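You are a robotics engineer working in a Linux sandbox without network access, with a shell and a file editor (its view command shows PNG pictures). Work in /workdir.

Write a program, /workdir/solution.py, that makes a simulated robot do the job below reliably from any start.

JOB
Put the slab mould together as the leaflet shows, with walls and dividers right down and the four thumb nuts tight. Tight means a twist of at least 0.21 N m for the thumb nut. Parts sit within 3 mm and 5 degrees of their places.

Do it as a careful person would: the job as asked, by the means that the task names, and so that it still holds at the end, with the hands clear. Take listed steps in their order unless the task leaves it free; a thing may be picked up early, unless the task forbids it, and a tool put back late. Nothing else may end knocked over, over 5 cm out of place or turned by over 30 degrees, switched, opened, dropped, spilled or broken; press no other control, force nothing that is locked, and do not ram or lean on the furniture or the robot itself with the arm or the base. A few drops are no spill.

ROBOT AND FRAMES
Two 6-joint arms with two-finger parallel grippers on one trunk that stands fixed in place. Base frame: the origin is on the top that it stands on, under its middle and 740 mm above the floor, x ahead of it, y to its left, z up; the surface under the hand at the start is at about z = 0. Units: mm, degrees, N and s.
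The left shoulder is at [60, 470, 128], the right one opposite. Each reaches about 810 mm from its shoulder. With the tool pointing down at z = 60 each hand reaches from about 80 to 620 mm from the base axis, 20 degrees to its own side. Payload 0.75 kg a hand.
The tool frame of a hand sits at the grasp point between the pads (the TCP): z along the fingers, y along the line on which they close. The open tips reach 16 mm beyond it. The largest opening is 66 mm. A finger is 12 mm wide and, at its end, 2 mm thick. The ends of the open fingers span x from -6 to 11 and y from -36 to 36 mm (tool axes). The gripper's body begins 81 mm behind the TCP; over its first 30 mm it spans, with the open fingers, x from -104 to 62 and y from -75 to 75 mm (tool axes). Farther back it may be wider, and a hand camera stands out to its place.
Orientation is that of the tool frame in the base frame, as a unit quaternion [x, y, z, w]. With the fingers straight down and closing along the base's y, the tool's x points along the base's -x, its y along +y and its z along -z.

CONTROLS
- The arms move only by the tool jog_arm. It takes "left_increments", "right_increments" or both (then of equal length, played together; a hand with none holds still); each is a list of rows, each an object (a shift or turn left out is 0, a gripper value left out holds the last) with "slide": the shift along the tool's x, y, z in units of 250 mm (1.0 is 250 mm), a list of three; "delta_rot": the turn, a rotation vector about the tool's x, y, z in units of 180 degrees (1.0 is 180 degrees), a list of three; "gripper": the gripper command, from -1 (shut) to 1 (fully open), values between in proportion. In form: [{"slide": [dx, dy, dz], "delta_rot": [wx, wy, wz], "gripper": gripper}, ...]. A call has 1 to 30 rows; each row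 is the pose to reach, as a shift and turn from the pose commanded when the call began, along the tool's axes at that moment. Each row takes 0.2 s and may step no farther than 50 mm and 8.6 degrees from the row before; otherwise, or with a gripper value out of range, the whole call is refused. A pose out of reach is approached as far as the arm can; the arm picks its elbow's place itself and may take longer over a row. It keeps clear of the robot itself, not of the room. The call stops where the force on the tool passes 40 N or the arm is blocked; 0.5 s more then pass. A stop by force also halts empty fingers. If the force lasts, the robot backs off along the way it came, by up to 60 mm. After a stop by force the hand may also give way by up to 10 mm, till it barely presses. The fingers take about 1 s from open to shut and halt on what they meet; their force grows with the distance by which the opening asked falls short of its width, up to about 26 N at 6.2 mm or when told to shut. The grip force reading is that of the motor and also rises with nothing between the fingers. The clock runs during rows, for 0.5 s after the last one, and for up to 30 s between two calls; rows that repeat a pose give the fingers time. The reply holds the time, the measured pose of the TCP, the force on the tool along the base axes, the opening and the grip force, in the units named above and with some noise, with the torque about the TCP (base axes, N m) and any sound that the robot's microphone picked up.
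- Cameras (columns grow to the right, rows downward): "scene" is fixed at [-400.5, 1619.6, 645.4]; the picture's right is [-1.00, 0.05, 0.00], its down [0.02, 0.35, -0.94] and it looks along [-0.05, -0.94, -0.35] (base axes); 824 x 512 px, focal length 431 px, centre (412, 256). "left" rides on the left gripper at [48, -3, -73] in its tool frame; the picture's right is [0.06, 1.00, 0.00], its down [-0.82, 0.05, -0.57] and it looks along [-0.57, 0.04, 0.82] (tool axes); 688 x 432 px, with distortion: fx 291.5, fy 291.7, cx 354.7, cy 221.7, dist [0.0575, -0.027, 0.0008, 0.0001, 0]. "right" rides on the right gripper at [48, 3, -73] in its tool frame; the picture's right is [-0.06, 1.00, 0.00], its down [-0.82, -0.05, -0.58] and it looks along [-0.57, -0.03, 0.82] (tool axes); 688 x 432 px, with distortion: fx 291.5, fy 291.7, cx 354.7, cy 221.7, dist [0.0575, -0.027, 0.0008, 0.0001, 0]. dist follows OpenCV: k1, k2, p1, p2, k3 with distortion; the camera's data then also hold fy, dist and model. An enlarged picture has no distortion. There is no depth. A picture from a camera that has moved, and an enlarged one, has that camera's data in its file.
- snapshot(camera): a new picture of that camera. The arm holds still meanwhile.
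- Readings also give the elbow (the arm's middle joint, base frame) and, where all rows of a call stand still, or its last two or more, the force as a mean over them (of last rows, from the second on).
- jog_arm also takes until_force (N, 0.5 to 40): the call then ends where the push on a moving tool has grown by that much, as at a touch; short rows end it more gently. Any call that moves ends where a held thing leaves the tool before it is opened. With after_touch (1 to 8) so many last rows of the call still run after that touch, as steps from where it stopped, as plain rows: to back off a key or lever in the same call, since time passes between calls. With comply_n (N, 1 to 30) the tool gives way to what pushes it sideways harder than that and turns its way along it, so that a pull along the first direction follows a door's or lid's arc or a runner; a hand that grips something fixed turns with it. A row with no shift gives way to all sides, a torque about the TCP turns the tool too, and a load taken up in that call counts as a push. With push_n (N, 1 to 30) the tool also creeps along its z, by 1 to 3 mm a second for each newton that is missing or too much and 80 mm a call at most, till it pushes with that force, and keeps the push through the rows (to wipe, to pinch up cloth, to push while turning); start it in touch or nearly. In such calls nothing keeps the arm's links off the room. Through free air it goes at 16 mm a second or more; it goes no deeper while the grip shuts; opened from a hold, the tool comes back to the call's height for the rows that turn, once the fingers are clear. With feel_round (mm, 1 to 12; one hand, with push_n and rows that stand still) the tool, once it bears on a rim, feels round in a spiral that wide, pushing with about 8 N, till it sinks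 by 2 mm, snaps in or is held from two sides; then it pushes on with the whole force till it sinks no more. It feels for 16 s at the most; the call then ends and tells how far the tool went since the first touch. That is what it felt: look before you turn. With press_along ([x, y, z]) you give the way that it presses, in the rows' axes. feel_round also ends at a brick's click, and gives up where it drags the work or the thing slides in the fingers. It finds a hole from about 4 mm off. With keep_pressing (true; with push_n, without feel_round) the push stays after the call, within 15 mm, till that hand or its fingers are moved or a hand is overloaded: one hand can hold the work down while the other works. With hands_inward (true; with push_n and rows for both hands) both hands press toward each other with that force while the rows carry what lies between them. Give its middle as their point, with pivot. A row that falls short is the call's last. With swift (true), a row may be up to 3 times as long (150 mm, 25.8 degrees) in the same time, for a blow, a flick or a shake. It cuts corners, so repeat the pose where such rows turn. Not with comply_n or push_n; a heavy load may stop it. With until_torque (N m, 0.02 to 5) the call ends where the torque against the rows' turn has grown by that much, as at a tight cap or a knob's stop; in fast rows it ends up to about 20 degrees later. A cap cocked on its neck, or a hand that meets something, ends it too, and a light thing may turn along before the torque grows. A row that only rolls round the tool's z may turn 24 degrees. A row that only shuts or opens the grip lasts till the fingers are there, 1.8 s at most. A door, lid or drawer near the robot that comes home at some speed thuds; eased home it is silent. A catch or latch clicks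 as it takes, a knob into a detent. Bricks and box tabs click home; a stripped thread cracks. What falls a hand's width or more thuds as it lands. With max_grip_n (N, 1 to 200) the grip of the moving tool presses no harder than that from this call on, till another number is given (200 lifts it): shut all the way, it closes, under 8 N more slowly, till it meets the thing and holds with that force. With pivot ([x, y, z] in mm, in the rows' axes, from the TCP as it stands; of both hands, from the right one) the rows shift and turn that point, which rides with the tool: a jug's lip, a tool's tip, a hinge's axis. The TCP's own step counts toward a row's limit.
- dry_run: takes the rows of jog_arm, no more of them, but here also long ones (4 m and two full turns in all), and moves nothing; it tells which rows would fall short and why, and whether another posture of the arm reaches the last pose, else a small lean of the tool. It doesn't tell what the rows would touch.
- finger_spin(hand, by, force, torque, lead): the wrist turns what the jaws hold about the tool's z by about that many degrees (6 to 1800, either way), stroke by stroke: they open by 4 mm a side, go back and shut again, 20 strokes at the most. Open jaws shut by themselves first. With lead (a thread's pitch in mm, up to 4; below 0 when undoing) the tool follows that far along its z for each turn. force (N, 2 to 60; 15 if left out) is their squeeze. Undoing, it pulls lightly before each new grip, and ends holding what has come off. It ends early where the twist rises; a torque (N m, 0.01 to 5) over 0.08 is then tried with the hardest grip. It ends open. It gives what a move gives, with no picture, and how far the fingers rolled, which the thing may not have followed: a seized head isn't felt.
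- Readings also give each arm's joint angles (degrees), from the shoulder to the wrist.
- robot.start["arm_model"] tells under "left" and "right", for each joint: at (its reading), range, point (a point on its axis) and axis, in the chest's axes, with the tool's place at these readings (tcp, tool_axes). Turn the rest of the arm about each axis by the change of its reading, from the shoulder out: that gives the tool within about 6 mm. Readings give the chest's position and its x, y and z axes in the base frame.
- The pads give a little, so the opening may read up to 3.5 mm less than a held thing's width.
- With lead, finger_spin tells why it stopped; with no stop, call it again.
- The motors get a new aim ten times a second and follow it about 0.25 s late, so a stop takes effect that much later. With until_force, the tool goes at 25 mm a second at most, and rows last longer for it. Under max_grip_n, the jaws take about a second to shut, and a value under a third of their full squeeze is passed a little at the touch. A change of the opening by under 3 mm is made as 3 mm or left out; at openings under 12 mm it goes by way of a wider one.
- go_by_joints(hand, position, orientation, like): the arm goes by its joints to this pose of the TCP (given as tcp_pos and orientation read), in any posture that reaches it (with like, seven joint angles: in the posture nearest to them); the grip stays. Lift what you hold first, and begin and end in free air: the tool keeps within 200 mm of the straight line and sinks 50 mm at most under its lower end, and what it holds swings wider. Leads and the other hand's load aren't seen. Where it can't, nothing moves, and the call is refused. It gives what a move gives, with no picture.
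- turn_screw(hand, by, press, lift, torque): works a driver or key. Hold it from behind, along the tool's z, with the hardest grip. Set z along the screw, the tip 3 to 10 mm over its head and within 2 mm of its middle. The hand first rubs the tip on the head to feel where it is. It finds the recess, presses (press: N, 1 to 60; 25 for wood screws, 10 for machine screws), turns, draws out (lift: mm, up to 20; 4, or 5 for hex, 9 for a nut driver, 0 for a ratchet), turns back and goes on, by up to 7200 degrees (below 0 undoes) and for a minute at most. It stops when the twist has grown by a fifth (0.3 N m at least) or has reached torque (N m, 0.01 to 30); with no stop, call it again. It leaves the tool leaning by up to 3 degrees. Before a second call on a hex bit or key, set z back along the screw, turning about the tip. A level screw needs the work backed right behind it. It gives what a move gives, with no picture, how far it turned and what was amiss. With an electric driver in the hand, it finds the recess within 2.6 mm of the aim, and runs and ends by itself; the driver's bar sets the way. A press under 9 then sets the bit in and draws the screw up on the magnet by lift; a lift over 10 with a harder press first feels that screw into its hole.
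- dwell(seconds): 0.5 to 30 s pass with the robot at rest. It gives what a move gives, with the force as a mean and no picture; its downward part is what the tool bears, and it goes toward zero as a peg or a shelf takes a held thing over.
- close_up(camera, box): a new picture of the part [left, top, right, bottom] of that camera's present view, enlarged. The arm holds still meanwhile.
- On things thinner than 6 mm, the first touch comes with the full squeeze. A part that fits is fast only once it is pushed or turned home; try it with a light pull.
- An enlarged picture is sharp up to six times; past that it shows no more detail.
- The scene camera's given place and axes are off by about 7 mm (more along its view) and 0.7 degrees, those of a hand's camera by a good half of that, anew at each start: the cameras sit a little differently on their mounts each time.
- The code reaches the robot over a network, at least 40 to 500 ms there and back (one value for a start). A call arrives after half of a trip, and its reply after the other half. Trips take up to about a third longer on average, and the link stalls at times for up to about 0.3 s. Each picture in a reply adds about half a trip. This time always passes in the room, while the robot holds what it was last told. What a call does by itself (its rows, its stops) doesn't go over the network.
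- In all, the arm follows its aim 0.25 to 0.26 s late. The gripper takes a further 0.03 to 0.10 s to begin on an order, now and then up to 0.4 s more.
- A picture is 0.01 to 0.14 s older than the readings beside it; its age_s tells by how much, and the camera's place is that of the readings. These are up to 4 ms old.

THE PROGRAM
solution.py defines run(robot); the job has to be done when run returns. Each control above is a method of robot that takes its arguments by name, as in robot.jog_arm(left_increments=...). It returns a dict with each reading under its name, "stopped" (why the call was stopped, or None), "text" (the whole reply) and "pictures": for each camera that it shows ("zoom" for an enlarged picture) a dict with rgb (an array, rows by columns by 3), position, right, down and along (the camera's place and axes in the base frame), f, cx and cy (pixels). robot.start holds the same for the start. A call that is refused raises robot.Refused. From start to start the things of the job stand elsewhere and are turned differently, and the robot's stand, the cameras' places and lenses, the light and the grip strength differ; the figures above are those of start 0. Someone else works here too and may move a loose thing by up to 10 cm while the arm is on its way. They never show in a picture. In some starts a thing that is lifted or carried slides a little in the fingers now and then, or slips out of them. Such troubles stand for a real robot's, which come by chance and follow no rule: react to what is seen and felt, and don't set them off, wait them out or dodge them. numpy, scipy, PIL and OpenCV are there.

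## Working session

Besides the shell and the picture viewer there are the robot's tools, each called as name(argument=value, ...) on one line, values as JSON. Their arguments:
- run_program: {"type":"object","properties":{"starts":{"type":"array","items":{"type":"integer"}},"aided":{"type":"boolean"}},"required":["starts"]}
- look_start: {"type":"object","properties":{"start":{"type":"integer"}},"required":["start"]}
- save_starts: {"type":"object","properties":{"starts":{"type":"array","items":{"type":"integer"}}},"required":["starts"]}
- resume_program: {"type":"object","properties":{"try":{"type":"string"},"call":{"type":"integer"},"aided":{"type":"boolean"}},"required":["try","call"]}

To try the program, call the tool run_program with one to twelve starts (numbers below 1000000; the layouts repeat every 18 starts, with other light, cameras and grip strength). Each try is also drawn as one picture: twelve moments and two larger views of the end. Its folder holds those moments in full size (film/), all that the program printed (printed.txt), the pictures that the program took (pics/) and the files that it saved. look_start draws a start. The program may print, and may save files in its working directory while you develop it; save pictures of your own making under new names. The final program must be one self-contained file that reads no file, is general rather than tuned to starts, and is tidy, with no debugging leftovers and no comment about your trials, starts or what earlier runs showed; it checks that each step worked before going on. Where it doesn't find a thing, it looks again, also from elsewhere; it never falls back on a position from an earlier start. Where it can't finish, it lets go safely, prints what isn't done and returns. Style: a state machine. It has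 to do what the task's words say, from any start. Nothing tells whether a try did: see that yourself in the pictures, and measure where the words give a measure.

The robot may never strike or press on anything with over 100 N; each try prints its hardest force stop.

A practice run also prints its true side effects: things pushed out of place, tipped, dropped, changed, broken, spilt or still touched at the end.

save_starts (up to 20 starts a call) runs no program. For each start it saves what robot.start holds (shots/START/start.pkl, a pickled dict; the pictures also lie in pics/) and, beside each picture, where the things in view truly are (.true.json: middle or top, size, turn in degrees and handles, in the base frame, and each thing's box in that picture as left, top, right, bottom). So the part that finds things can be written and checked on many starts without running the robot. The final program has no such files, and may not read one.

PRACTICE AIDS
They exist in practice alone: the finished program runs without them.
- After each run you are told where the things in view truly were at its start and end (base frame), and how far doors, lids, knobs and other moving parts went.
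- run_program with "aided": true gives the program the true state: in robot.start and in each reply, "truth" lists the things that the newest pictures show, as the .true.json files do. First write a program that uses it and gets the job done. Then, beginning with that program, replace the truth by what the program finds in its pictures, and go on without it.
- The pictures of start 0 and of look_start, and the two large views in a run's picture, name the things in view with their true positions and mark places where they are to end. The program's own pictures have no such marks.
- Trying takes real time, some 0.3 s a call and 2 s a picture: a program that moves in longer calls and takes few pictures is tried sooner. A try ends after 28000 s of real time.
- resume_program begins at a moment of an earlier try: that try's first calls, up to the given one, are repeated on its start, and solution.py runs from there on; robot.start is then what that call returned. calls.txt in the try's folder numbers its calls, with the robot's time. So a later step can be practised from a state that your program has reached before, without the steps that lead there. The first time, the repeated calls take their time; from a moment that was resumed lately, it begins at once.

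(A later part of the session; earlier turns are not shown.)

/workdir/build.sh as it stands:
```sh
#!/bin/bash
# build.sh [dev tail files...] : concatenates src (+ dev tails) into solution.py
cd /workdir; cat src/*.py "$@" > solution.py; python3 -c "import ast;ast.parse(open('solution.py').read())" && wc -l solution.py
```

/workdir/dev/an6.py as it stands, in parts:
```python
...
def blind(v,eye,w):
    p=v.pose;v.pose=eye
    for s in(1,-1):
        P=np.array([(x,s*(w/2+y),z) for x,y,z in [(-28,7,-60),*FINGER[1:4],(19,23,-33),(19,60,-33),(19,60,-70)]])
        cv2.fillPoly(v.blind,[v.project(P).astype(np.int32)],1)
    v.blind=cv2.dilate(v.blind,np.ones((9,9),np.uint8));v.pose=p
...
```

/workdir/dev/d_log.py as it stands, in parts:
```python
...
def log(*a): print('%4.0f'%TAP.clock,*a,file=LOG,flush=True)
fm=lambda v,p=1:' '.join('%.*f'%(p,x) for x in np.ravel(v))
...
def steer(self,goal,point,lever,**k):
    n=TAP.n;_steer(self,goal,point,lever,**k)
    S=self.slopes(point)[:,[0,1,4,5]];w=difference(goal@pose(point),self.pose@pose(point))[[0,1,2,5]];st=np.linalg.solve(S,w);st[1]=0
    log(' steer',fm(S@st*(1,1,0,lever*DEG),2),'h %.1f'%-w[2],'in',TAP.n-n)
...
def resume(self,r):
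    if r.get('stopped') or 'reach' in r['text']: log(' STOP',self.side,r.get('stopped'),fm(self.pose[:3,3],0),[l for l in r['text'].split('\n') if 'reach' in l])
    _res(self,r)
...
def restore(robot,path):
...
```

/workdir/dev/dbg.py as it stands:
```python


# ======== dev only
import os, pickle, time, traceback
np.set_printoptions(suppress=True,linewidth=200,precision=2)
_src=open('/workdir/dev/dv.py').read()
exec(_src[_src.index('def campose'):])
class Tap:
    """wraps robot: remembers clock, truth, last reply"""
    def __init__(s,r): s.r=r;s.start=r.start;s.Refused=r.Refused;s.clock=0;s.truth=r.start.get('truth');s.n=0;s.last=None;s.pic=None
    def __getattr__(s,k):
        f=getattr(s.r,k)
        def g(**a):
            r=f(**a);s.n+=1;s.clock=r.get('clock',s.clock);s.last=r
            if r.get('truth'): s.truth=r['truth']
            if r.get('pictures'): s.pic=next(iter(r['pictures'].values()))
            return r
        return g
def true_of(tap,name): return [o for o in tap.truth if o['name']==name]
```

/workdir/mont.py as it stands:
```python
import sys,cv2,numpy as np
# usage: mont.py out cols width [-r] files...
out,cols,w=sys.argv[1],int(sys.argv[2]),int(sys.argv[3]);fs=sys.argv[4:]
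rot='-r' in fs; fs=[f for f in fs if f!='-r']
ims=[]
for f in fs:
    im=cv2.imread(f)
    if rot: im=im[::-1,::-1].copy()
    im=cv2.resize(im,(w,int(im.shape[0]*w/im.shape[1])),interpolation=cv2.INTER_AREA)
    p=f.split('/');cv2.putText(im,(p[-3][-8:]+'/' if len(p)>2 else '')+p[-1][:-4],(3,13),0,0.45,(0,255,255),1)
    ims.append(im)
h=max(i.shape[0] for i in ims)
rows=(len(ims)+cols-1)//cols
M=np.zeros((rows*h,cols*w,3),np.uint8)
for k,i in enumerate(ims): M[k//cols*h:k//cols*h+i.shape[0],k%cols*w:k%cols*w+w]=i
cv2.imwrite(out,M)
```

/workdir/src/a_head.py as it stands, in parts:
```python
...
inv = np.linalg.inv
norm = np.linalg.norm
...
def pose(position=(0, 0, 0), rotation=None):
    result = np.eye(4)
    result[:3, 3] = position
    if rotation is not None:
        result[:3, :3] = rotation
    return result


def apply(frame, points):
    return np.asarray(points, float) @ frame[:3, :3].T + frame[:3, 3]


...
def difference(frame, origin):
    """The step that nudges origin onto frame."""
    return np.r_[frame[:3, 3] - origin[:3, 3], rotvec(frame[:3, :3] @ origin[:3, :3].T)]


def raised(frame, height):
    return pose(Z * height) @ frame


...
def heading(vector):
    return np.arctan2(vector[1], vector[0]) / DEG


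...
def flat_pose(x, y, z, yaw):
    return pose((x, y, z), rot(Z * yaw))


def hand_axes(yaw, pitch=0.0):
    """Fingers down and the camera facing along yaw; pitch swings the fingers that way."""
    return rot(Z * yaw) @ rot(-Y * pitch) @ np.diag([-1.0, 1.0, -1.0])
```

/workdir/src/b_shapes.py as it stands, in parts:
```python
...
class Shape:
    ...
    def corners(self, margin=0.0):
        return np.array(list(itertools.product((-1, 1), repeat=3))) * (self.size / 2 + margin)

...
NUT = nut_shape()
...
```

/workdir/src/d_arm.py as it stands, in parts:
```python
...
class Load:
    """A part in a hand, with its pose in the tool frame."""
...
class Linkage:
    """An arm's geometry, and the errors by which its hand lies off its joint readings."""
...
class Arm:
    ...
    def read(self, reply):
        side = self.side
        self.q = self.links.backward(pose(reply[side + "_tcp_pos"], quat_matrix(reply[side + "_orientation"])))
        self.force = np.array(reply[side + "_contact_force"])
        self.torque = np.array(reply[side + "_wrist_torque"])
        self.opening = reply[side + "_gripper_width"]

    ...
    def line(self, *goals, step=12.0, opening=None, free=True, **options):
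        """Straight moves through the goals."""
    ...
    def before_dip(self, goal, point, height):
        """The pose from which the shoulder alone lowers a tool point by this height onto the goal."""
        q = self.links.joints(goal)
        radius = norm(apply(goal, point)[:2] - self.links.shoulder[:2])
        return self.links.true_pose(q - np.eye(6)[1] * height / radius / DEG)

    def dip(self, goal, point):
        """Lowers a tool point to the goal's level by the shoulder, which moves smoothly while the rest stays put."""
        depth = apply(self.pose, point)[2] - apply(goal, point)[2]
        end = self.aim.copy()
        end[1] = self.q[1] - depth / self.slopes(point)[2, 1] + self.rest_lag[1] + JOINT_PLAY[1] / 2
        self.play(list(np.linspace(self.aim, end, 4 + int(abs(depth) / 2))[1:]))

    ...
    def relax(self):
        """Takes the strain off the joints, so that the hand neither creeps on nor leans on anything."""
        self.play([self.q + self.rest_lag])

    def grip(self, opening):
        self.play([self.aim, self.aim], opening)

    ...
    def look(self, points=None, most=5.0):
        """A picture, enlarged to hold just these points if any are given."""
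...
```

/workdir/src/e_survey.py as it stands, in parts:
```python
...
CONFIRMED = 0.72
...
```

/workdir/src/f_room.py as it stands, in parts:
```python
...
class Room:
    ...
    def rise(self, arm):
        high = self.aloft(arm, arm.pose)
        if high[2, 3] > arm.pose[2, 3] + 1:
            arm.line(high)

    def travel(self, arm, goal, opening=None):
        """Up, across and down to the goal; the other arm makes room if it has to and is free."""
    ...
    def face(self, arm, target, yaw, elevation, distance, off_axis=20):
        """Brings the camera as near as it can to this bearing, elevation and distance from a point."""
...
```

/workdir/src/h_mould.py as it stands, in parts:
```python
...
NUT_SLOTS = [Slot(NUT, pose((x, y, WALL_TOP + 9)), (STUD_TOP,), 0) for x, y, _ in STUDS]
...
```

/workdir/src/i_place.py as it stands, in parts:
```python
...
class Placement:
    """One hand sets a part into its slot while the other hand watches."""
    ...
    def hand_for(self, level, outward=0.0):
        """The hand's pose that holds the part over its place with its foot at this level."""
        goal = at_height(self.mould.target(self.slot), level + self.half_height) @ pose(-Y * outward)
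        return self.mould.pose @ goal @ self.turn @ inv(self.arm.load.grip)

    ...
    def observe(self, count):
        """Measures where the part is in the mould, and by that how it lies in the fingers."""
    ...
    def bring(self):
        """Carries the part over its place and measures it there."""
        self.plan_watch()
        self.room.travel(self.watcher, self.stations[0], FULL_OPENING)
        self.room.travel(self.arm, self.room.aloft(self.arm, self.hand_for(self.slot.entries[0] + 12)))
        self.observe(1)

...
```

```bash
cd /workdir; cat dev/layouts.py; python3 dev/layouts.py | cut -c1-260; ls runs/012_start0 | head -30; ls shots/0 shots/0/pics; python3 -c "
import json
d=json.load(open('shots/0/pics/000_scene.true.json'))
for o in (d if isinstance(d,list) else d.get('things',d)): print(o)
" | cut -c1-330
```

```text
import json,pickle
def layout(s):
    seen={}
    for c in ('scene','left','right'):
        for o in json.load(open(f'/workdir/shots/{s}/pics/000_{c}.true.json'))['things']:
            seen[(o['name'],tuple(o.get('centre',[0])))]=o
    return list(seen.values())
if __name__=='__main__':
  for s in range(18):
    out=[]
    for o in sorted(layout(s),key=lambda o:o['name']):
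        n=''.join(w[0] for w in o['name'].split())
        if n in('ew','ld','sd','sw'): continue
        out.append(f"{n}{[int(v) for v in o['centre'][:3 if n=='tn' else 2]]}y{o.get('yaw','-')}"+(f"t{o['tilt']}" if o.get('tilt') else ''))
    print(s,' '.join(out).replace(', ',',').replace('.0',''))
0 mb[304,51]y166 ps[330,-218]y-90 ps[326,375]y-96 sml[594,16]y-88 tn[226,464,9]y49t180 tn[296,-316,21]y90 tn[413,456,14]y82t90 tn[360,-330,21]y-160
1 mb[291,17]y-28 ps[330,308]y-90 ps[334,-275]y-94 sml[592,57]y-90 tn[272,399,21]y146 tn[283,-385,21]y12 tn[364,406,21]y90 tn[361,-375,21]y86
2 mb[248,-26]y-173 ps[283,-281]y-90 ps[270,287]y-101 sml[542,-32]y-89 tn[249,-379,21]y90 tn[322,377,21]y79 tn[330,-378,21]y67
3 fc[261,-507]y- mb[220,65]y-85 ps[281,347]y-88 ps[274,-222]y-87 sml[520,136]y-95 tn[199,466,14]y-110t90 tn[282,448,21]y-151
4 mb[288,29]y-165 ps[330,-268]y-90 ps[334,306]y-93 sml[589,32]y-90 tn[315,439,14]y164t90 tn[296,-366,21]y90 tn[373,403,21]y87 tn[369,-382,21]y-172
5 mb[295,24]y149 ps[346,314]y-93 ps[332,-265]y-93 sml[578,102]y-90 tn[332,445,14]y-4t90 tn[316,-363,21]y158 tn[385,410,21]y87
6 mb[275,30]y-166 ps[333,-275]y-96 ps[325,315]y-105 sml[587,3]y-88 tn[317,419,21]y75 tn[287,-435,9]y144t180 tn[374,437,14]y164t90 tn[356,-376,21]y84
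7 mb[250,19]y16 ps[280,-268]y-90 ps[250,293]y-83 sml[531,68]y-89 tn[244,375,21]y-156 tn[262,-371,21]y66 tn[312,412,14]y-83t90 tn[314,-366,21]y90
8 mb[276,23]y-163 ps[330,-268]y-90 ps[307,301]y-103 sml[595,-28]y-90 tn[272,415,21]y78 tn[372,379,21]y-45 tn[383,-373,21]y92
9 mb[292,-19]y-1 ps[328,-256]y-94 ps[318,308]y-92 sml[588,-7]y-90 tn[279,397,21]y-33 tn[287,-351,21]y86 tn[439,434,9]y168t180 tn[364,-348,21]y-2
10 mb[314,116]y-99 ps[330,-168]y-90 ps[324,416]y-100 sml[593,213]y-90 tn[307,518,21]y80 tn[252,-269,14]y93t90 tn[375,523,21]y-20 tn[375,-279,21]y-92
11 mb[226,-1]y17 ps[270,307]y-98 ps[286,-273]y-80 sml[546,15]y-85 tn[304,429,13]y0t59 tn[270,-375,21]y100 tn[362,404,14]y82t90 tn[337,-363,21]y100
12 mb[255,-28]y-174 ps[334,295]y-89 ps[330,-268]y-90 sml[596,54]y-89 tn[318,377,21]y-93 tn[296,-366,21]y90 tn[367,394,21]y91 tn[333,-441,9]y106t180
13 mb[308,13]y-94 ps[335,-273]y-91 ps[324,298]y-94 sml[575,21]y-83 tn[300,442,14]y-179t90 tn[223,-368,9]y164t180 tn[365,394,21]y86 tn[368,-371,21]y89
14 mb[221,13]y-16 ps[280,-250]y-87 ps[277,291]y-87 sml[519,-9]y-94 tn[231,378,21]y20 tn[167,-388,9]y-142t180 tn[305,391,21]y93 tn[356,-359,13]y27t53
15 mb[254,18]y-100 ps[330,-268]y-90 ps[334,313]y-91 sml[575,69]y-92 tn[294,438,14]y20t66 tn[370,410,21]y89 tn[403,-403,14]y-99t90
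16 mb[224,17]y-177 ps[274,306]y-84 ps[281,-269]y-94 sml[524,-66]y-91 tn[240,411,21]y145 tn[296,422,21]y-143 tn[332,-353,21]y171
17 mb[277,62]y157 ps[330,-218]y-90 ps[299,365]y-91 sml[574,17]y-93 tn[296,464,21]y-114 tn[293,-303,21]y-46 tn[349,493,13]y-13t50 tn[402,-302,11]y80t18
001_64_stand.jpg
002_67_stand.jpg
003_86_o.jpg
004_92_o.jpg
005_92_o.jpg
006_112_o.jpg
007_116_o.jpg
008_118_o.jpg
009_126_o.jpg
010_126_o.jpg
011_132_stand.jpg
012_135_stand.jpg
013_150_o.jpg
014_157_o.jpg
015_157_o.jpg
016_164_o.jpg
017_164_o.jpg
018_177_o.jpg
019_180_o.jpg
020_182_o.jpg
021_191_o.jpg
022_191_o.jpg
023_197_stand.jpg
024_200_stand.jpg
025_216_o.jpg
026_227_o.jpg
027_227_o.jpg
028_237_o.jpg
029_237_o.jpg
030_248_o.jpg
shots/0:
pics
start.pkl

shots/0/pics:
000_left.json
000_left.png
000_left.true.json
000_right.json
000_right.png
000_right.true.json
000_scene.json
000_scene.png
000_scene.true.json
{'name': 'mould base', 'centre': [304.0, 51.0, 41.0], 'size': [280.0, 190.0, 82.0], 'yaw': 166.0, 'tilt': 0, 'foot_top_z': [0.0, 82.0], 'box': [161, 249, 256, 289]}
{'name': 'side wall', 'centre': [331.0, 419.0, 37.0], 'size': [256.0, 16.0, 50.0], 'yaw': 174.0, 'tilt': 0, 'foot_top_z': [12.0, 62.0], 'box': [109, 305, 197, 323]}
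{'name': 'end wall', 'centre': [326.0, 368.0, 37.0], 'size': [142.0, 12.0, 50.0], 'yaw': 174.0, 'tilt': 0, 'foot_top_z': [12.0, 62.0], 'box': [139, 298, 186, 307]}
{'name': 'long divider', 'centre': [321.0, 324.0, 43.0], 'size': [202.0, 4.0, 62.0], 'yaw': 174.0, 'tilt': 0, 'foot_top_z': [12.0, 74.0], 'box': [139, 289, 203, 308]}
{'name': 'short divider', 'centre': [317.0, 285.0, 43.0], 'size': [142.0, 4.0, 62.0], 'yaw': 174.0, 'tilt': 0, 'foot_top_z': [12.0, 74.0], 'box': [155, 284, 198, 298]}
{'name': 'side wall', 'centre': [330.0, -262.0, 37.0], 'size': [256.0, 16.0, 50.0], 'yaw': 0.0, 'tilt': 0, 'foot_top_z': [12.0, 62.0], 'box': [199, 236, 260, 248]}
{'name': 'end wall', 'centre': [330.0, -211.0, 37.0], 'size': [142.0, 12.0, 50.0], 'yaw': 0.0, 'tilt': 0, 'foot_top_z': [12.0, 62.0]}
{'name': 'long divider', 'centre': [330.0, -167.0, 43.0], 'size': [202.0, 4.0, 62.0], 'yaw': 0.0, 'tilt': 0, 'foot_top_z': [12.0, 74.0], 'box': [197, 240, 247, 256]}
{'name': 'short divider', 'centre': [330.0, -127.0, 43.0], 'size': [142.0, 4.0, 62.0], 'yaw': 0.0, 'tilt': 0, 'foot_top_z': [12.0, 74.0], 'box': [200, 244, 237, 259]}
{'name': 'thumb nut', 'centre': [226.0, 464.0, 9.0], 'size': [28.0, 28.0, 18.0], 'yaw': 49.0, 'tilt': 180, 'foot_top_z': [0.0, 18.0], 'box': [179, 324, 190, 333]}
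{'name': 'thumb nut', 'centre': [296.0, -316.0, 21.0], 'size': [28.0, 28.0, 18.0], 'yaw': 90.0, 'tilt': 0, 'foot_top_z': [12.0, 30.0]}
{'name': 'thumb nut', 'centre': [413.0, 456.0, 14.0], 'size': [28.0, 28.0, 18.0], 'yaw': 82.0, 'tilt': 90, 'foot_top_z': [-4.0, 31.0], 'box': [114, 323, 126, 332]}
{'name': 'thumb nut', 'centre': [360.0, -330.0, 21.0], 'size': [28.0, 28.0, 18.0], 'yaw': -160.0, 'tilt': 0, 'foot_top_z': [12.0, 30.0]}
{'name': 'plate stand', 'centre': [330.0, -218.0, 13.0], 'size': [230.0, 120.0, 26.0], 'yaw': -90.0, 'tilt': 0, 'foot_top_z': [0.0, 26.0], 'box': [203, 254, 240, 263]}
{'name': 'plate stand', 'centre': [326.0, 375.0, 13.0], 'size': [230.0, 120.0, 26.0], 'yaw': -96.0, 'tilt': 0, 'foot_top_z': [0.0, 26.0], 'box': [121, 304, 188, 337]}
{'name': 'slab mould leaflet', 'centre': [594.0, 16.0, 133.0], 'size': [420.0, 193.0, 265.0], 'yaw': -88.0, 'tilt': 0, 'foot_top_z': [0.0, 265.0], 'box': [69, 198, 185, 301]}
```

```bash
cd /workdir && cat runs/012_start0/log.txt | head -90; ls v | head -80
```

```text
   0 == look_round   call 0
  58 == position_base   call 26
  58 == choose   call 26
  58 == pick_plate left side wall call 26
  76 == carry left side wall call 35
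  86  obs1 s0.98 -1.0 -4.7 98.0 | -1.0 -3.4 98.7 Fz -7 su -0.6 -0.6 0.5 -0.1 -0.1
  86 == insert_plate left side wall call 38
  92  obs2 s0.97 -2.8 0.1 90.5 | -2.9 -1.5 86.8 Fz -4 su 0.2 0.6 -0.1 0.5 0.4
 108  steer -0.05 -0.58 0.00 -0.40 h 7.6 in 9
 112  obs1 s0.97 -0.5 0.6 75.7 | -0.5 0.5 75.1 Fz 0 su -0.1 0.3 -0.2 -0.1 -0.6
 116  obs1 s0.95 0.2 0.1 20.5 | 0.2 0.8 23.9 Fz 6 su 1.1 -0.8 -0.2 -0.0 3.8
 118  obs1 s0.93 -0.6 0.5 20.2 | -0.6 0.2 19.9 Fz 14 su 0.0 -0.3 -0.6 0.1 -0.2
 118 == release_plate left side wall call 59
 126  obs2 s0.96 -0.1 -0.3 20.1 | -0.1 -0.4 20.1 Fz -6 su 0.5 -0.8 -0.5 -0.1 0.2
 126 == choose left side wall call 64
 126 == pick_plate right side wall call 64
 144 == carry right side wall call 73
 150  obs1 s0.99 1.8 -3.7 95.5 | 1.8 -1.6 97.1 Fz -6 su 1.0 -1.0 -0.6 -0.9 -0.7
 150 == insert_plate right side wall call 76
 157  obs2 s0.98 1.0 0.3 85.5 | 0.9 -2.0 86.7 Fz -2 su -0.1 0.2 -0.9 0.4 -0.3
 164  obs2 s0.97 1.6 -0.9 86.9 | 1.6 0.9 90.0 Fz -6 su -0.0 -0.3 0.3 0.7 1.1
 173  steer 0.05 -0.52 -0.00 0.34 h 9.3 in 5
 177  obs1 s0.97 -0.3 -0.0 75.3 | -0.3 0.9 77.0 Fz -1 su 0.1 0.0 0.4 0.2 0.4
 180  obs1 s0.94 0.6 -0.1 21.1 | 0.6 0.6 22.7 Fz 4 su -0.3 0.2 -0.0 -0.2 -0.5
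 182  obs1 s0.91 0.5 0.6 20.1 | 0.5 0.6 20.3 Fz 10 su -0.4 0.6 -0.1 0.8 -0.5
 182 == release_plate right side wall call 98
 191  obs2 s0.93 0.6 0.0 19.9 | 0.6 0.1 20.0 Fz -5 su 0.1 -0.6 -0.5 -0.2 -0.3
 191 == choose right side wall call 103
 191 == pick_plate left end wall call 103
 209 == carry left end wall call 112
 216  obs1 s0.99 2.8 -3.4 94.5 | 2.7 -1.4 98.5 Fz -8 su 0.4 -2.8 -1.5 -0.6 0.5
 216 == insert_plate left end wall call 115
 227  obs2 s0.94 1.0 -2.2 70.2 | 1.0 -2.3 70.4 Fz 2 su 0.3 0.7 0.3 -0.4 -0.6
 237  obs2 s0.93 2.5 -1.8 68.6 | 2.5 -1.5 69.0 Fz -0 su 1.0 0.7 0.4 -0.9 -0.6
 248  obs2 s0.96 0.6 0.2 73.3 | 0.6 -0.2 72.8 Fz 1 su -0.4 0.7 0.5 0.4 0.2
 255  steer 0.23 -0.35 0.00 0.20 h 2.0 in 4
 259  obs1 s0.93 1.8 0.9 62.0 | 1.8 0.7 62.5 Fz 4 su 1.2 0.2 0.2 -0.7 -0.3
 262  obs1 s0.83 -0.0 0.5 18.8 | -0.0 0.4 18.8 Fz 5 su -0.3 0.3 0.1 -1.3 -1.3
 262 == release_plate left end wall call 139
 274  obs2 s0.93 0.0 -0.8 19.6 | 0.0 -0.3 19.6 Fz -4 su 0.1 -1.3 -0.6 0.7 0.8
 274 == choose left end wall call 144
 274 == pick_plate right end wall call 144
 296 == carry right end wall call 154
 307  obs1 s0.96 -0.8 2.3 98.4 | -0.8 3.0 98.8 Fz -3 su 0.7 2.7 2.9 -1.0 -0.9
 307 == insert_plate right end wall call 157
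 314  obs2 s0.91 2.3 -1.7 72.6 | 2.3 -0.6 72.5 Fz -5 su 0.5 -0.9 -0.7 0.1 0.4
 321  obs2 s0.94 0.9 -0.6 81.2 | 0.9 -0.2 80.5 Fz -4 su 0.1 -0.3 -0.4 0.4 0.9
 328  steer -0.40 -0.24 -0.00 0.29 h 12.2 in 4
 333  obs1 s0.95 -1.1 0.2 67.8 | -1.1 0.7 66.8 Fz 5 su 0.1 0.8 0.6 -0.1 -0.1
 335  wiggle 1.5
 339  obs1 s0.92 1.0 1.0 59.5 | 1.0 1.2 58.0 Fz 1 su -0.7 0.4 0.1 1.4 -1.2
 342  obs1 s0.96 -1.2 0.3 19.7 | -1.2 0.8 19.6 Fz 10 su 0.2 -0.6 -0.4 -0.7 0.5
 342 == release_plate right end wall call 179
 350  obs2 s0.94 -1.2 0.1 19.9 | -1.3 0.3 19.8 Fz -4 su -0.1 -0.2 -0.5 0.3 0.3
 350 == choose right end wall call 184
 350 == pick_plate left long divider call 184
 365 == carry left long divider call 192
 376  obs1 s0.98 1.3 2.1 99.3 | 1.3 3.6 97.5 Fz -4 su 0.2 0.6 1.8 -0.8 -0.8
 376 == insert_plate left long divider call 196
 384  obs2 s0.97 1.8 0.5 74.5 | 1.7 0.3 76.6 Fz -1 su 0.0 -0.1 0.4 0.0 -0.3
 396  steer 0.03 0.01 0.00 -0.09 h 5.6 in 7
 400  obs1 s0.94 -0.6 -0.1 61.4 | -0.6 -0.1 60.1 Fz 1 su -0.5 0.1 -0.2 -1.0 -1.7
 403  obs1 s0.97 0.7 -0.5 20.6 | 0.7 -0.9 20.8 Fz 12 su 0.2 0.2 0.2 1.6 2.4
 403 == release_plate left long divider call 213
 412  obs2 s0.95 1.0 0.0 20.3 | 1.0 -0.4 20.5 Fz -6 su 0.4 0.5 0.5 -0.4 -0.2
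 412 == choose left long divider call 218
 412 == pick_plate right long divider call 218
 429 == carry right long divider call 226
 441  obs1 s0.97 -0.2 -3.0 101.1 | -0.2 -2.4 100.8 Fz -6 su 0.2 1.4 1.8 -1.5 -0.1
 441 == insert_plate right long divider call 230
 448  obs2 s0.95 -0.1 1.9 73.0 | -0.2 1.2 72.2 Fz -3 su -0.2 -0.3 -1.0 0.9 0.6
 455  obs2 s0.97 1.1 0.8 76.1 | 1.1 1.6 75.9 Fz -3 su 0.4 -0.5 -0.7 0.7 0.8
 463  steer 0.52 0.12 0.00 0.12 h 4.7 in 4
 466  obs1 s0.95 0.7 -0.2 64.1 | 0.7 1.0 64.1 Fz 4 su -0.0 -0.2 0.0 -0.0 -0.1
 470  obs1 s0.94 -0.3 0.8 20.2 | -0.3 -0.0 20.7 Fz 4 su 0.3 -0.3 -0.4 0.3 0.4
 470 == release_plate right long divider call 249
 478  obs2 s0.95 -0.6 0.5 20.1 | -0.6 0.1 20.4 Fz -5 su -0.3 -0.2 0.1 -0.1 -0.4
 478 == choose right long divider call 254
 478 == pick_plate left short divider call 254
 495 == carry left short divider call 262
 512  obs1 s0.95 1.3 -2.0 96.3 | 1.3 -1.7 98.2 Fz -6 su 0.5 -1.6 -1.0 -1.2 -1.0
 512 == insert_plate left short divider call 266
 522  obs2 s0.94 -0.9 -1.0 87.7 | -0.9 -1.4 87.1 Fz -4 su -0.5 -0.0 0.1 1.1 0.9
 533  obs2 s0.95 -2.4 -3.0 90.4 | -2.4 -1.8 89.2 Fz -2 su -1.0 -1.2 -0.8 1.1 0.9
 540  steer 0.49 -0.23 0.00 -0.08 h 7.8 in 4
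 544  obs1 s0.93 1.0 -0.0 73.3 | 1.0 -0.9 74.0 Fz 1 su 0.0 -0.0 -0.5 0.0 -0.3
 546  obs1 s0.92 0.3 -1.0 67.7 | 0.3 -0.8 66.9 Fz 3 su 0.1 0.1 0.1 -0.0 -0.1
 549  wiggle 1.5
 553  obs1 s0.91 1.1 0.3 58.4 | 1.0 0.1 59.7 Fz 0 su 0.1 -0.1 -0.7 -0.0 0.1
 557  obs1 s0.90 -0.9 -0.5 20.6 | -0.9 -1.0 19.7 Fz 6 su -0.2 0.3 -0.2 0.2 -0.4
a.png
b.png
```

```bash
cd /workdir && ls runs/012_start*/state*; tail -4 runs/012_start0/log.txt; grep -n "" runs/012_start0/calls.txt | sed -n '1,3p;325,345p' | cut -c1-200; python3 - <<'E'
import pickle
s=pickle.load(open('shots/0/start.pkl','rb'))
print(s['arm_model']['left']['range'])
exec(open('dev/dv.py').read())
L=Linkage(s['arm_model']['left'],s['chest position']);print(L.upper,L.fore,L.hand,L.crank,L.shoulder)
E
```

```text
runs/012_start0/state_103.pkl
runs/012_start0/state_144.pkl
runs/012_start0/state_184.pkl
runs/012_start0/state_218.pkl
runs/012_start0/state_254.pkl
runs/012_start0/state_26.pkl
runs/012_start0/state_295.pkl
runs/012_start0/state_337.pkl
runs/012_start0/state_64.pkl
runs/012_start13/state_115.pkl
runs/012_start13/state_152.pkl
runs/012_start13/state_184.pkl
runs/012_start13/state_225.pkl
runs/012_start13/state_26.pkl
runs/012_start13/state_263.pkl
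runs/012_start13/state_307.pkl
runs/012_start13/state_340.pkl
runs/012_start13/state_68.pkl
runs/012_start5/state_115.pkl
runs/012_start5/state_159.pkl
runs/012_start5/state_193.pkl
runs/012_start5/state_225.pkl
runs/012_start5/state_266.pkl
runs/012_start5/state_295.pkl
runs/012_start5/state_343.pkl
runs/012_start5/state_37.pkl
runs/012_start5/state_73.pkl
 643 == release_plate right short divider call 332
 655  obs2 s0.92 -0.8 0.2 20.2 | -0.8 -0.1 20.4 Fz -1 su 0.1 0.3 -0.2 -0.2 0.1
 655 == choose right short divider call 337
 655 == stop right short divider call 337
1:1 1.9 s jog_arm
2:2 4.7 s jog_arm
3:3 7.4 s jog_arm
325:325 633.1 s jog_arm
326:326 636.0 s jog_arm
327:327 637.2 s jog_arm
328:328 637.6 s close_up
329:329 639.7 s jog_arm
330:330 640.0 s close_up
331:331 643.2 s jog_arm
332:332 643.5 s close_up
333:333 646.2 s jog_arm
334:334 647.8 s jog_arm
335:335 648.1 s close_up
336:336 655.2 s jog_arm
337:337 655.6 s close_up
338:338 660.9 s jog_arm
339:339 664.8 s jog_arm
[[-175.0, 175.0], [-104.0, 70.0], [0.0, 0.0], [2.0, 178.0], [-175.0, 175.0], [-105.0, 126.0], [-175.0, 175.0]]
305.90856477058634 299.9733488161907 199.72866594457594 11.22041399475137 [ 60. 470. 128.]
```

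```bash
cd /workdir && cat > dev/p_nut1.py <<'E'
def keep(arm,view,name):
    KEEP.append(dict(name=name,side=arm.side,pic=TAP.pic,pose=view.pose.copy(),blind=view.blind.copy(),truth=TAP.truth,hand=arm.pose,opening=arm.opening))
    cv2.imwrite(f'{name}.jpg',np.clip(view.image[::-1,::-1,::-1],0,255).astype(np.uint8),[1,88]);pickle.dump(KEEP,open('keep.pkl','wb'))
KEEP=[]
def run(robot):
    job=restore(robot,'/workdir/runs/012_start0/state_337.pkl');room=job.room;M=job.mould
    for arm in room.arms: room.travel(arm,arm.park,66)
    for arm in room.arms:
        S=job.stands[arm].body.pose;mid=apply(S,(0,-105,10));log(arm.side,fm(mid))
        for k,(yaw,el,d) in enumerate(((10*arm.sign,72,300),(80*arm.sign,55,240),(-50*arm.sign,55,240))):
            room.face(arm,mid,yaw,el,d,off_axis=16);keep(arm,arm.look(),f'{arm.side}{k}')
        nuts=[o for o in TAP.truth if o['name']=='thumb nut' and o['centre'][1]*arm.sign>0];log(nuts)
        for k,o in enumerate(nuts):
            keep(arm,arm.look(np.array(o['centre'])+NUT.corners(25)),f'{arm.side}z{k}')
    o=nuts[0];c=np.array(o['centre'],float);slot=min(NUT_SLOTS,key=lambda s:norm(apply(M.pose,s.pose[:3,3])-arm.links.shoulder))
    N=flat_pose(*c,0);hand=pose(c+15*Z,hand_axes(20))
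    room.travel(arm,raised(hand,50),66);keep(arm,arm.look(),'above')
    arm.line(arm.before_dip(hand,Z*15,14),step=5,opening=50);arm.steer(hand,Z*15,5);arm.dip(hand,Z*15);log('at',fm(difference(arm.pose,hand)));keep(arm,arm.look(),'round')
    arm.grip(0);log('open',arm.opening);keep(arm,arm.look(),'held')
    arm.load=Load(NUT,inv(arm.pose)@N);g=arm.load.grip;g[1,3]=0;log('grip',fm(g[:3,3]))
    room.rise(arm);keep(arm,arm.look(),'up')
    stud=apply(M.pose,slot.pose[:3,3]);yaw=heading(stud-arm.links.shoulder)
    turn=flat_pose(0,0,0,yaw-20-heading(M.pose[:3,0]))
    P=Placement(room,M,arm,slot,turn);job.placement=P;job.arm=arm;job.slot=slot
    P.bring();log('grip',fm(arm.load.grip[:3,3]))
    hover=arm.before_dip(P.hand_for(82),P.foot,9);arm.line(hover,step=5);arm.relax();P.observe(2);log('grip',fm(arm.load.grip[:3,3]),fm(arm.load.grip[:3,2],3))
    arm.steer(P.hand_for(82),P.foot,5);log('call',TAP.n,'F',arm.force)
    arm.dip(P.hand_for(76),P.foot);log('F',arm.force,'z',fm(apply(arm.pose,P.foot)));P.observe(1);log('call',TAP.n)
    for k in range(4):
        r=TAP.finger_spin(hand=arm.side,by=(360,1800,1800,1800)[k],torque=0.3,lead=1.0);arm.resume(r);log(r['text'],'\n',{k:v for k,v in r.items() if k not in('text','truth') and not k.startswith('left')});log('foot',fm(apply(inv(M.pose)@arm.pose,P.foot)),'call',TAP.n)
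        v=arm.partner.look(stud+NUT.corners(25));keep(arm.partner,v,f'spin{k}');log([o for o in TAP.truth if o['name']=='thumb nut'])
        if r['stopped']: break
    arm.load=None;arm.line(raised(arm.pose,40))
E
./build.sh dev/dbg.py dev/d_log.py dev/p_nut1.py
```

```text
1820 solution.py
```

resume_program(try="012_start0", call=337, aided=true)

```text
start 0: the program crashed; ended at 728 s after 38 calls; force stops 0; side effects: slab nut1 is still touched; picture: runs/013_start0/film.png
truly, at the start (base frame, mm): mould base middle [304.0, 51.0, 41.0], turned 166.0 degrees; side wall middle [331.0, 419.0, 37.0], turned 174.0 degrees; end wall middle [326.0, 368.0, 37.0], turned 174.0 degrees; long divider middle [321.0, 324.0, 43.0], turned 174.0 degrees; short divider middle [317.0, 285.0, 43.0], turned 174.0 degrees; side wall middle [330.0, -262.0, 37.0], turned 0.0 degrees; end wall middle [330.0, -211.0, 37.0], turned 0.0 degrees; long divider middle [330.0, -167.0, 43.0], turned 0.0 degrees; short divider middle [330.0, -127.0, 43.0], turned 0.0 degrees; thumb nut middle [226.0, 464.0, 9.0], turned 49.0 degrees; thumb nut middle [296.0, -316.0, 21.0], turned 90.0 degrees; thumb nut middle [413.0, 456.0, 14.0], turned 82.0 degrees; thumb nut middle [360.0, -330.0, 21.0], turned -160.0 degrees; plate stand middle [330.0, -218.0, 13.0], turned -90.0 degrees; plate stand middle [326.0, 375.0, 13.0], turned -96.0 degrees; slab mould leaflet middle [594.0, 16.0, 133.0], turned -88.0 degrees
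truly, at the end (base frame, mm): mould base middle [304.0, 51.0, 41.0], turned 166.0 degrees; side wall middle [322.0, 125.0, 45.0], turned 166.0 degrees; end wall middle [405.0, 26.0, 45.0], turned 76.0 degrees; long divider middle [309.0, 74.0, 51.0], turned -14.0 degrees; short divider middle [337.0, 43.0, 51.0], turned 77.0 degrees; side wall middle [286.0, -23.0, 45.0], turned -14.0 degrees; end wall middle [203.0, 76.0, 45.0], turned -104.0 degrees; long divider middle [299.0, 29.0, 51.0], turned 166.0 degrees; short divider middle [272.0, 59.0, 51.0], turned 77.0 degrees; thumb nut middle [226.0, 464.0, 9.0], turned 49.0 degrees; thumb nut middle [170.0, 10.0, 108.0], turned 146.0 degrees; thumb nut middle [413.0, 456.0, 14.0], turned 82.0 degrees; plate stand middle [330.0, -218.0, 13.0], turned -90.0 degrees; plate stand middle [326.0, 375.0, 13.0], turned -96.0 degrees; slab mould leaflet middle [594.0, 16.0, 133.0], turned -88.0 degrees
Traceback (most recent call last):
  File "solution.py", line 1812, in run
    P.bring();log('grip',fm(arm.load.grip[:3,3]))
    ~~~~~~~^^
  File "solution.py", line 1492, in bring
    self.observe(1)
    ~~~~~~~~~~~~^^^
  File "solution.py", line 1727, in _observe
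    self.expect();pre=self.miss();m=_obs(self,count)
                                    ~~~~^^^^^^^^^^^^
  File "solution.py", line 1481, in observe
    raise Lost(f"the {self.slot.shape.name} is not seen where it should be")
<run_path>.Lost: the thumb nut is not seen where it should be
```

```bash
cd /workdir/runs/013_start0 && cut -c1-400 log.txt; ls; python3 ../../mont.py ../../v/a.png 3 600 left0.jpg left1.jpg left2.jpg right0.jpg right1.jpg right2.jpg leftz0.jpg leftz1.jpg rightz0.jpg; python3 ../../mont.py ../../v/b.png 3 600 above.jpg round.jpg held.jpg up.jpg 001*.jpg rightz1.jpg
```

```text
 667 left 337.9 478.7 10.0
 680 [{'name': 'thumb nut', 'centre': [226.0, 464.0, 9.0], 'size': [28.0, 28.0, 18.0], 'yaw': 49.0, 'tilt': 180, 'foot_top_z': [0.0, 18.0]}, {'name': 'thumb nut', 'centre': [413.0, 456.0, 14.0], 'size': [28.0, 28.0, 18.0], 'yaw': 82.0, 'tilt': 90, 'foot_top_z': [-4.0, 31.0]}]
 680 right 333.7 -322.7 10.0
 695 [{'name': 'thumb nut', 'centre': [296.0, -316.0, 21.0], 'size': [28.0, 28.0, 18.0], 'yaw': 90.0, 'tilt': 0, 'foot_top_z': [12.0, 30.0]}, {'name': 'thumb nut', 'centre': [360.0, -330.0, 21.0], 'size': [28.0, 28.0, 18.0], 'yaw': -160.0, 'tilt': 0, 'foot_top_z': [12.0, 30.0]}]
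 712  steer -0.05 -0.08 -0.00 0.06 h 11.1 in 5
 714 at -0.9 -0.9 -0.0 0.1 -0.2 -0.2
 716 open 26.3
 716 grip -1.7 0.0 14.3
001_728_o.jpg
above.jpg
calls.txt
film
film.png
held.jpg
keep.pkl
left0.jpg
left1.jpg
left2.jpg
leftz0.jpg
leftz1.jpg
log.txt
pics
printed.txt
right0.jpg
right1.jpg
right2.jpg
rightz0.jpg
rightz1.jpg
round.jpg
solution.py
up.jpg
```

View /workdir/v/a.png

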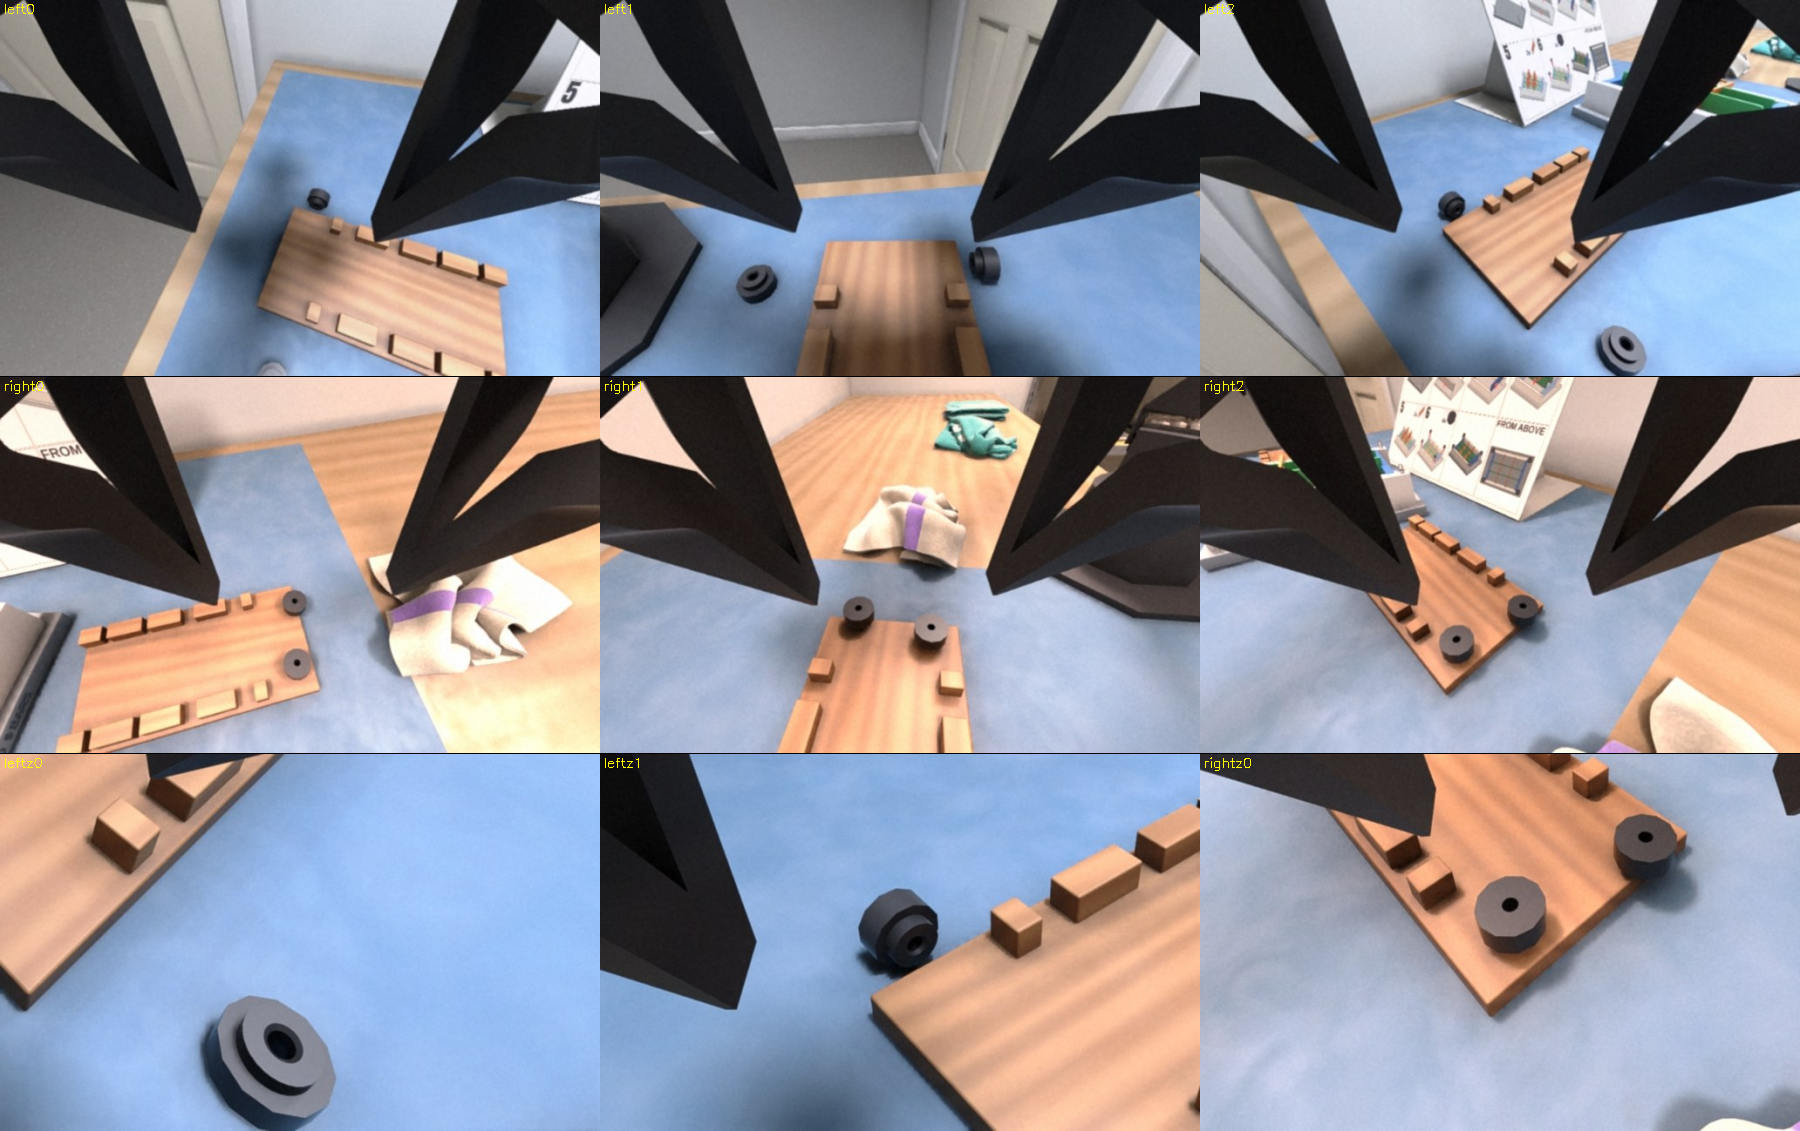

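View /workdir/v/b.png

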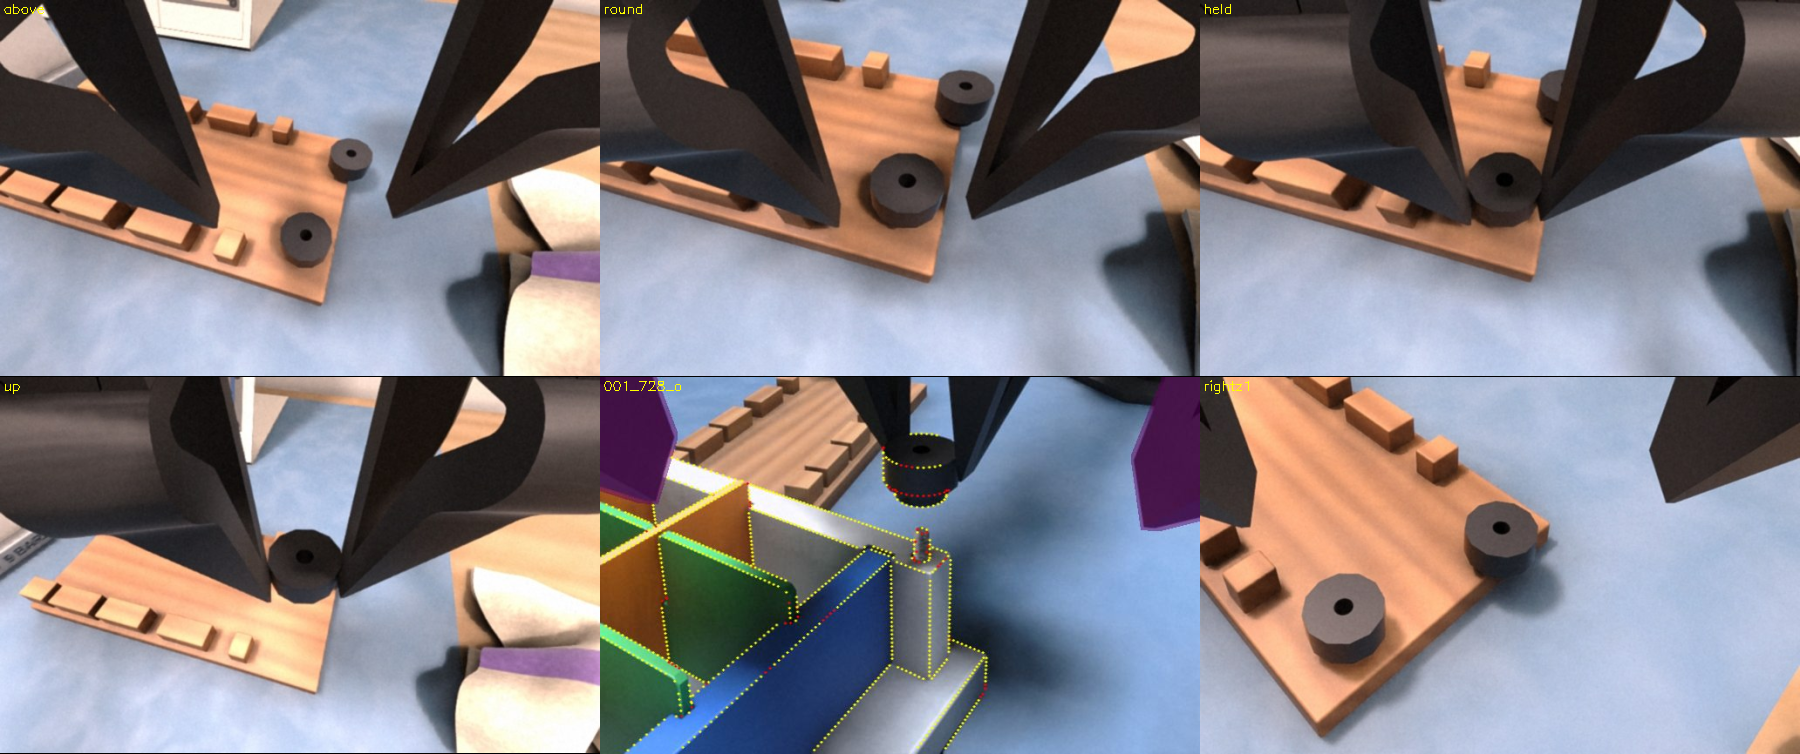

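```bash
cd /workdir && cp runs/013_start0/keep.pkl dev/keep013.pkl && python3 - <<'E'
s=open('dev/p_nut1.py').read()
a=s.index("    for arm in room.arms:\n        S=job");b=s.index("    o=nuts[0]")
s=s[:a]+"    global CONFIRMED\n    CONFIRMED=0.55;arm=room.arms[1];nuts=[dict(centre=[296,-316,21])]\n"+s[b:]
open('dev/p_nut1.py','w').write(s)
E
./build.sh dev/dbg.py dev/d_log.py dev/p_nut1.py
```

```text
1815 solution.py
```

resume_program(try="012_start0", call=337, aided=true)

```text
start 0: the program ran to its end; ended at 767 s after 32 calls; force stops 0; side effects: slab nut1 is still touched; picture: runs/014_start0/film.png
truly, at the start (base frame, mm): mould base middle [304.0, 51.0, 41.0], turned 166.0 degrees; side wall middle [331.0, 419.0, 37.0], turned 174.0 degrees; end wall middle [326.0, 368.0, 37.0], turned 174.0 degrees; long divider middle [321.0, 324.0, 43.0], turned 174.0 degrees; short divider middle [317.0, 285.0, 43.0], turned 174.0 degrees; side wall middle [330.0, -262.0, 37.0], turned 0.0 degrees; end wall middle [330.0, -211.0, 37.0], turned 0.0 degrees; long divider middle [330.0, -167.0, 43.0], turned 0.0 degrees; short divider middle [330.0, -127.0, 43.0], turned 0.0 degrees; thumb nut middle [226.0, 464.0, 9.0], turned 49.0 degrees; thumb nut middle [296.0, -316.0, 21.0], turned 90.0 degrees; thumb nut middle [413.0, 456.0, 14.0], turned 82.0 degrees; thumb nut middle [360.0, -330.0, 21.0], turned -160.0 degrees; plate stand middle [330.0, -218.0, 13.0], turned -90.0 degrees; plate stand middle [326.0, 375.0, 13.0], turned -96.0 degrees; slab mould leaflet middle [594.0, 16.0, 133.0], turned -88.0 degrees
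truly, at the end (base frame, mm): mould base middle [308.0, 48.0, 54.0], turned 169.0 degrees; side wall middle [322.0, 123.0, 51.0], turned 169.0 degrees; end wall middle [410.0, 28.0, 53.0], turned 79.0 degrees; long divider middle [313.0, 72.0, 62.0], turned -11.0 degrees; short divider middle [342.0, 42.0, 62.0], turned 79.0 degrees; side wall middle [294.0, -26.0, 65.0], turned -11.0 degrees; end wall middle [207.0, 69.0, 62.0], turned -101.0 degrees; long divider middle [304.0, 27.0, 66.0], turned 168.0 degrees; short divider middle [277.0, 56.0, 65.0], turned 79.0 degrees; thumb nut middle [226.0, 464.0, 9.0], turned 49.0 degrees; thumb nut middle [180.0, 1.0, 109.0], turned -119.0 degrees; thumb nut middle [413.0, 456.0, 14.0], turned 82.0 degrees; thumb nut middle [360.0, -330.0, 21.0], turned -160.0 degrees; plate stand middle [330.0, -218.0, 13.0], turned -90.0 degrees; slab mould leaflet middle [594.0, 16.0, 133.0], turned -88.0 degrees; plate stand middle [326.0, 375.0, 13.0], turned -96.0 degrees
```

```bash
cd /workdir/runs/014_start0 && cut -c1-900 log.txt | grep -v "^left_"; ls
```

```text
 677  steer -0.16 0.24 -0.00 0.03 h 12.2 in 2
 680 at -0.8 -0.4 -0.1 0.2 0.1 -0.3
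 682 open 26.3
 682 grip -2.0 0.0 14.1
 692  obs1 s0.60 -1.7 -1.4 100.0 | -1.7 -1.4 100.0 Fz -3 su -0.9 -1.7 -1.7 0.7 0.7
 692 grip -3.7 -1.0 13.4
 699  obs2 s0.58 -1.9 -0.4 87.4 | -1.9 -0.4 87.4 Fz -1 su 0.0 -0.4 -0.4 0.1 0.1
 699 grip -3.8 -1.0 13.7 0.004 -0.008 -1.000
 705  steer -0.29 -0.08 -0.00 -0.01 h 5.5 in 3
 705 call 27 F [ 0.2  0.6 -1.4]
 707 F [-1.5 -8.4  4.8] z 171.1 4.5 80.3
 707  obs1 s0.58 -0.1 -0.1 80.2 | -0.1 -0.1 80.2 Fz 5 su -0.0 -0.2 -0.2 -0.1 -0.1
 707 call 29
 765  STOP right the arm has no room for the strokes 169 1 103 []
 765 clock: 765.0
right_tcp_pos: [171.7, -0.2, 94.0]
right_orientation: [0.743, 0.668, -0.031, 0.006]
right_contact_force: [-1.1, -2.3, 0.0]
right_wrist_torque: [0.34, 0.12, 0.02]
right_gripper_width: 26.9
right_grasp_force: 14.9
right_joint angles: [76.0, 30.0, 0.0, 72.4, 1.4, 80.9, 171.8]
right_elbow: [109.0, -274.0, 358.1]
chest position: [-0.2, 0.1, 128.2]
chest axes: [[1.0, 0.0, 0.0], [0.0, 1.0, 0.0], [0.0, 0.0, 1.0]]
fingers rolled: 271.0
strokes: 7
stopped: the arm has no room for the strokes 
 {'stopped': 'the arm has no room for the strokes', 'clock': 765.0, 'right_tcp_pos': [171.7, -0.2, 94.0], 'right_orientation': [0.743, 0.668, -0.031, 0.006], 'right_contact_force': [-1.1, -2.3, 0.0], 'right_wrist_torque': [0.34, 0.12, 0.02], 'right_gripper_width': 26.9, 'right_grasp_force': 14.9, 'right_joint angles': [76.0, 30.0, 0.0, 72.4, 1.4, 80.9, 171.8], 'right_elbow': [109.0, -274.0, 358.1], 'chest position': [-0.2, 0.1, 128.2], 'chest axes': [[1.0, 0.0, 0.0], [0.0, 1.0, 0.0], [0.0, 0.0, 1.0]], 'fingers rolled': 271.0, 'strokes': 7, 'pictures': {}}
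 765 foot 119.3 81.0 71.0 call 30
 765 [{'name': 'thumb nut', 'centre': [226.0, 464.0, 9.0], 'size': [28.0, 28.0, 18.0], 'yaw': 49.0, 'tilt': 180, 'foot_top_z': [0.0, 18.0]}, {'name': 'thumb nut', 'centre': [170.0, 6.0, 84.0], 'size': [28.0, 28.0, 18.0], 'yaw': -120.0, 'tilt': 0, 'foot_top_z': [75.0, 93.0]}, {'name': 'thumb nut', 'centre': [413.0, 456.0, 14.0], 'size': [28.0, 28.0, 18.0], 'yaw': 82.0, 'tilt': 90, 'foot_top_z': [-4.0, 31.0]}, {'name': 'thumb nut', 'centre': [360.0, -330.0, 21.0], 'size': [28.0, 28.0, 18.0], 'yaw': -160.0, 'tilt': 0, 'foot_top_z': [12.0, 30.0]}]
001_692_o.jpg
002_699_o.jpg
003_699_o.jpg
004_707_o.jpg
above.jpg
calls.txt
film
film.png
held.jpg
keep.pkl
log.txt
pics
printed.txt
round.jpg
solution.py
spin0.jpg
up.jpg
```

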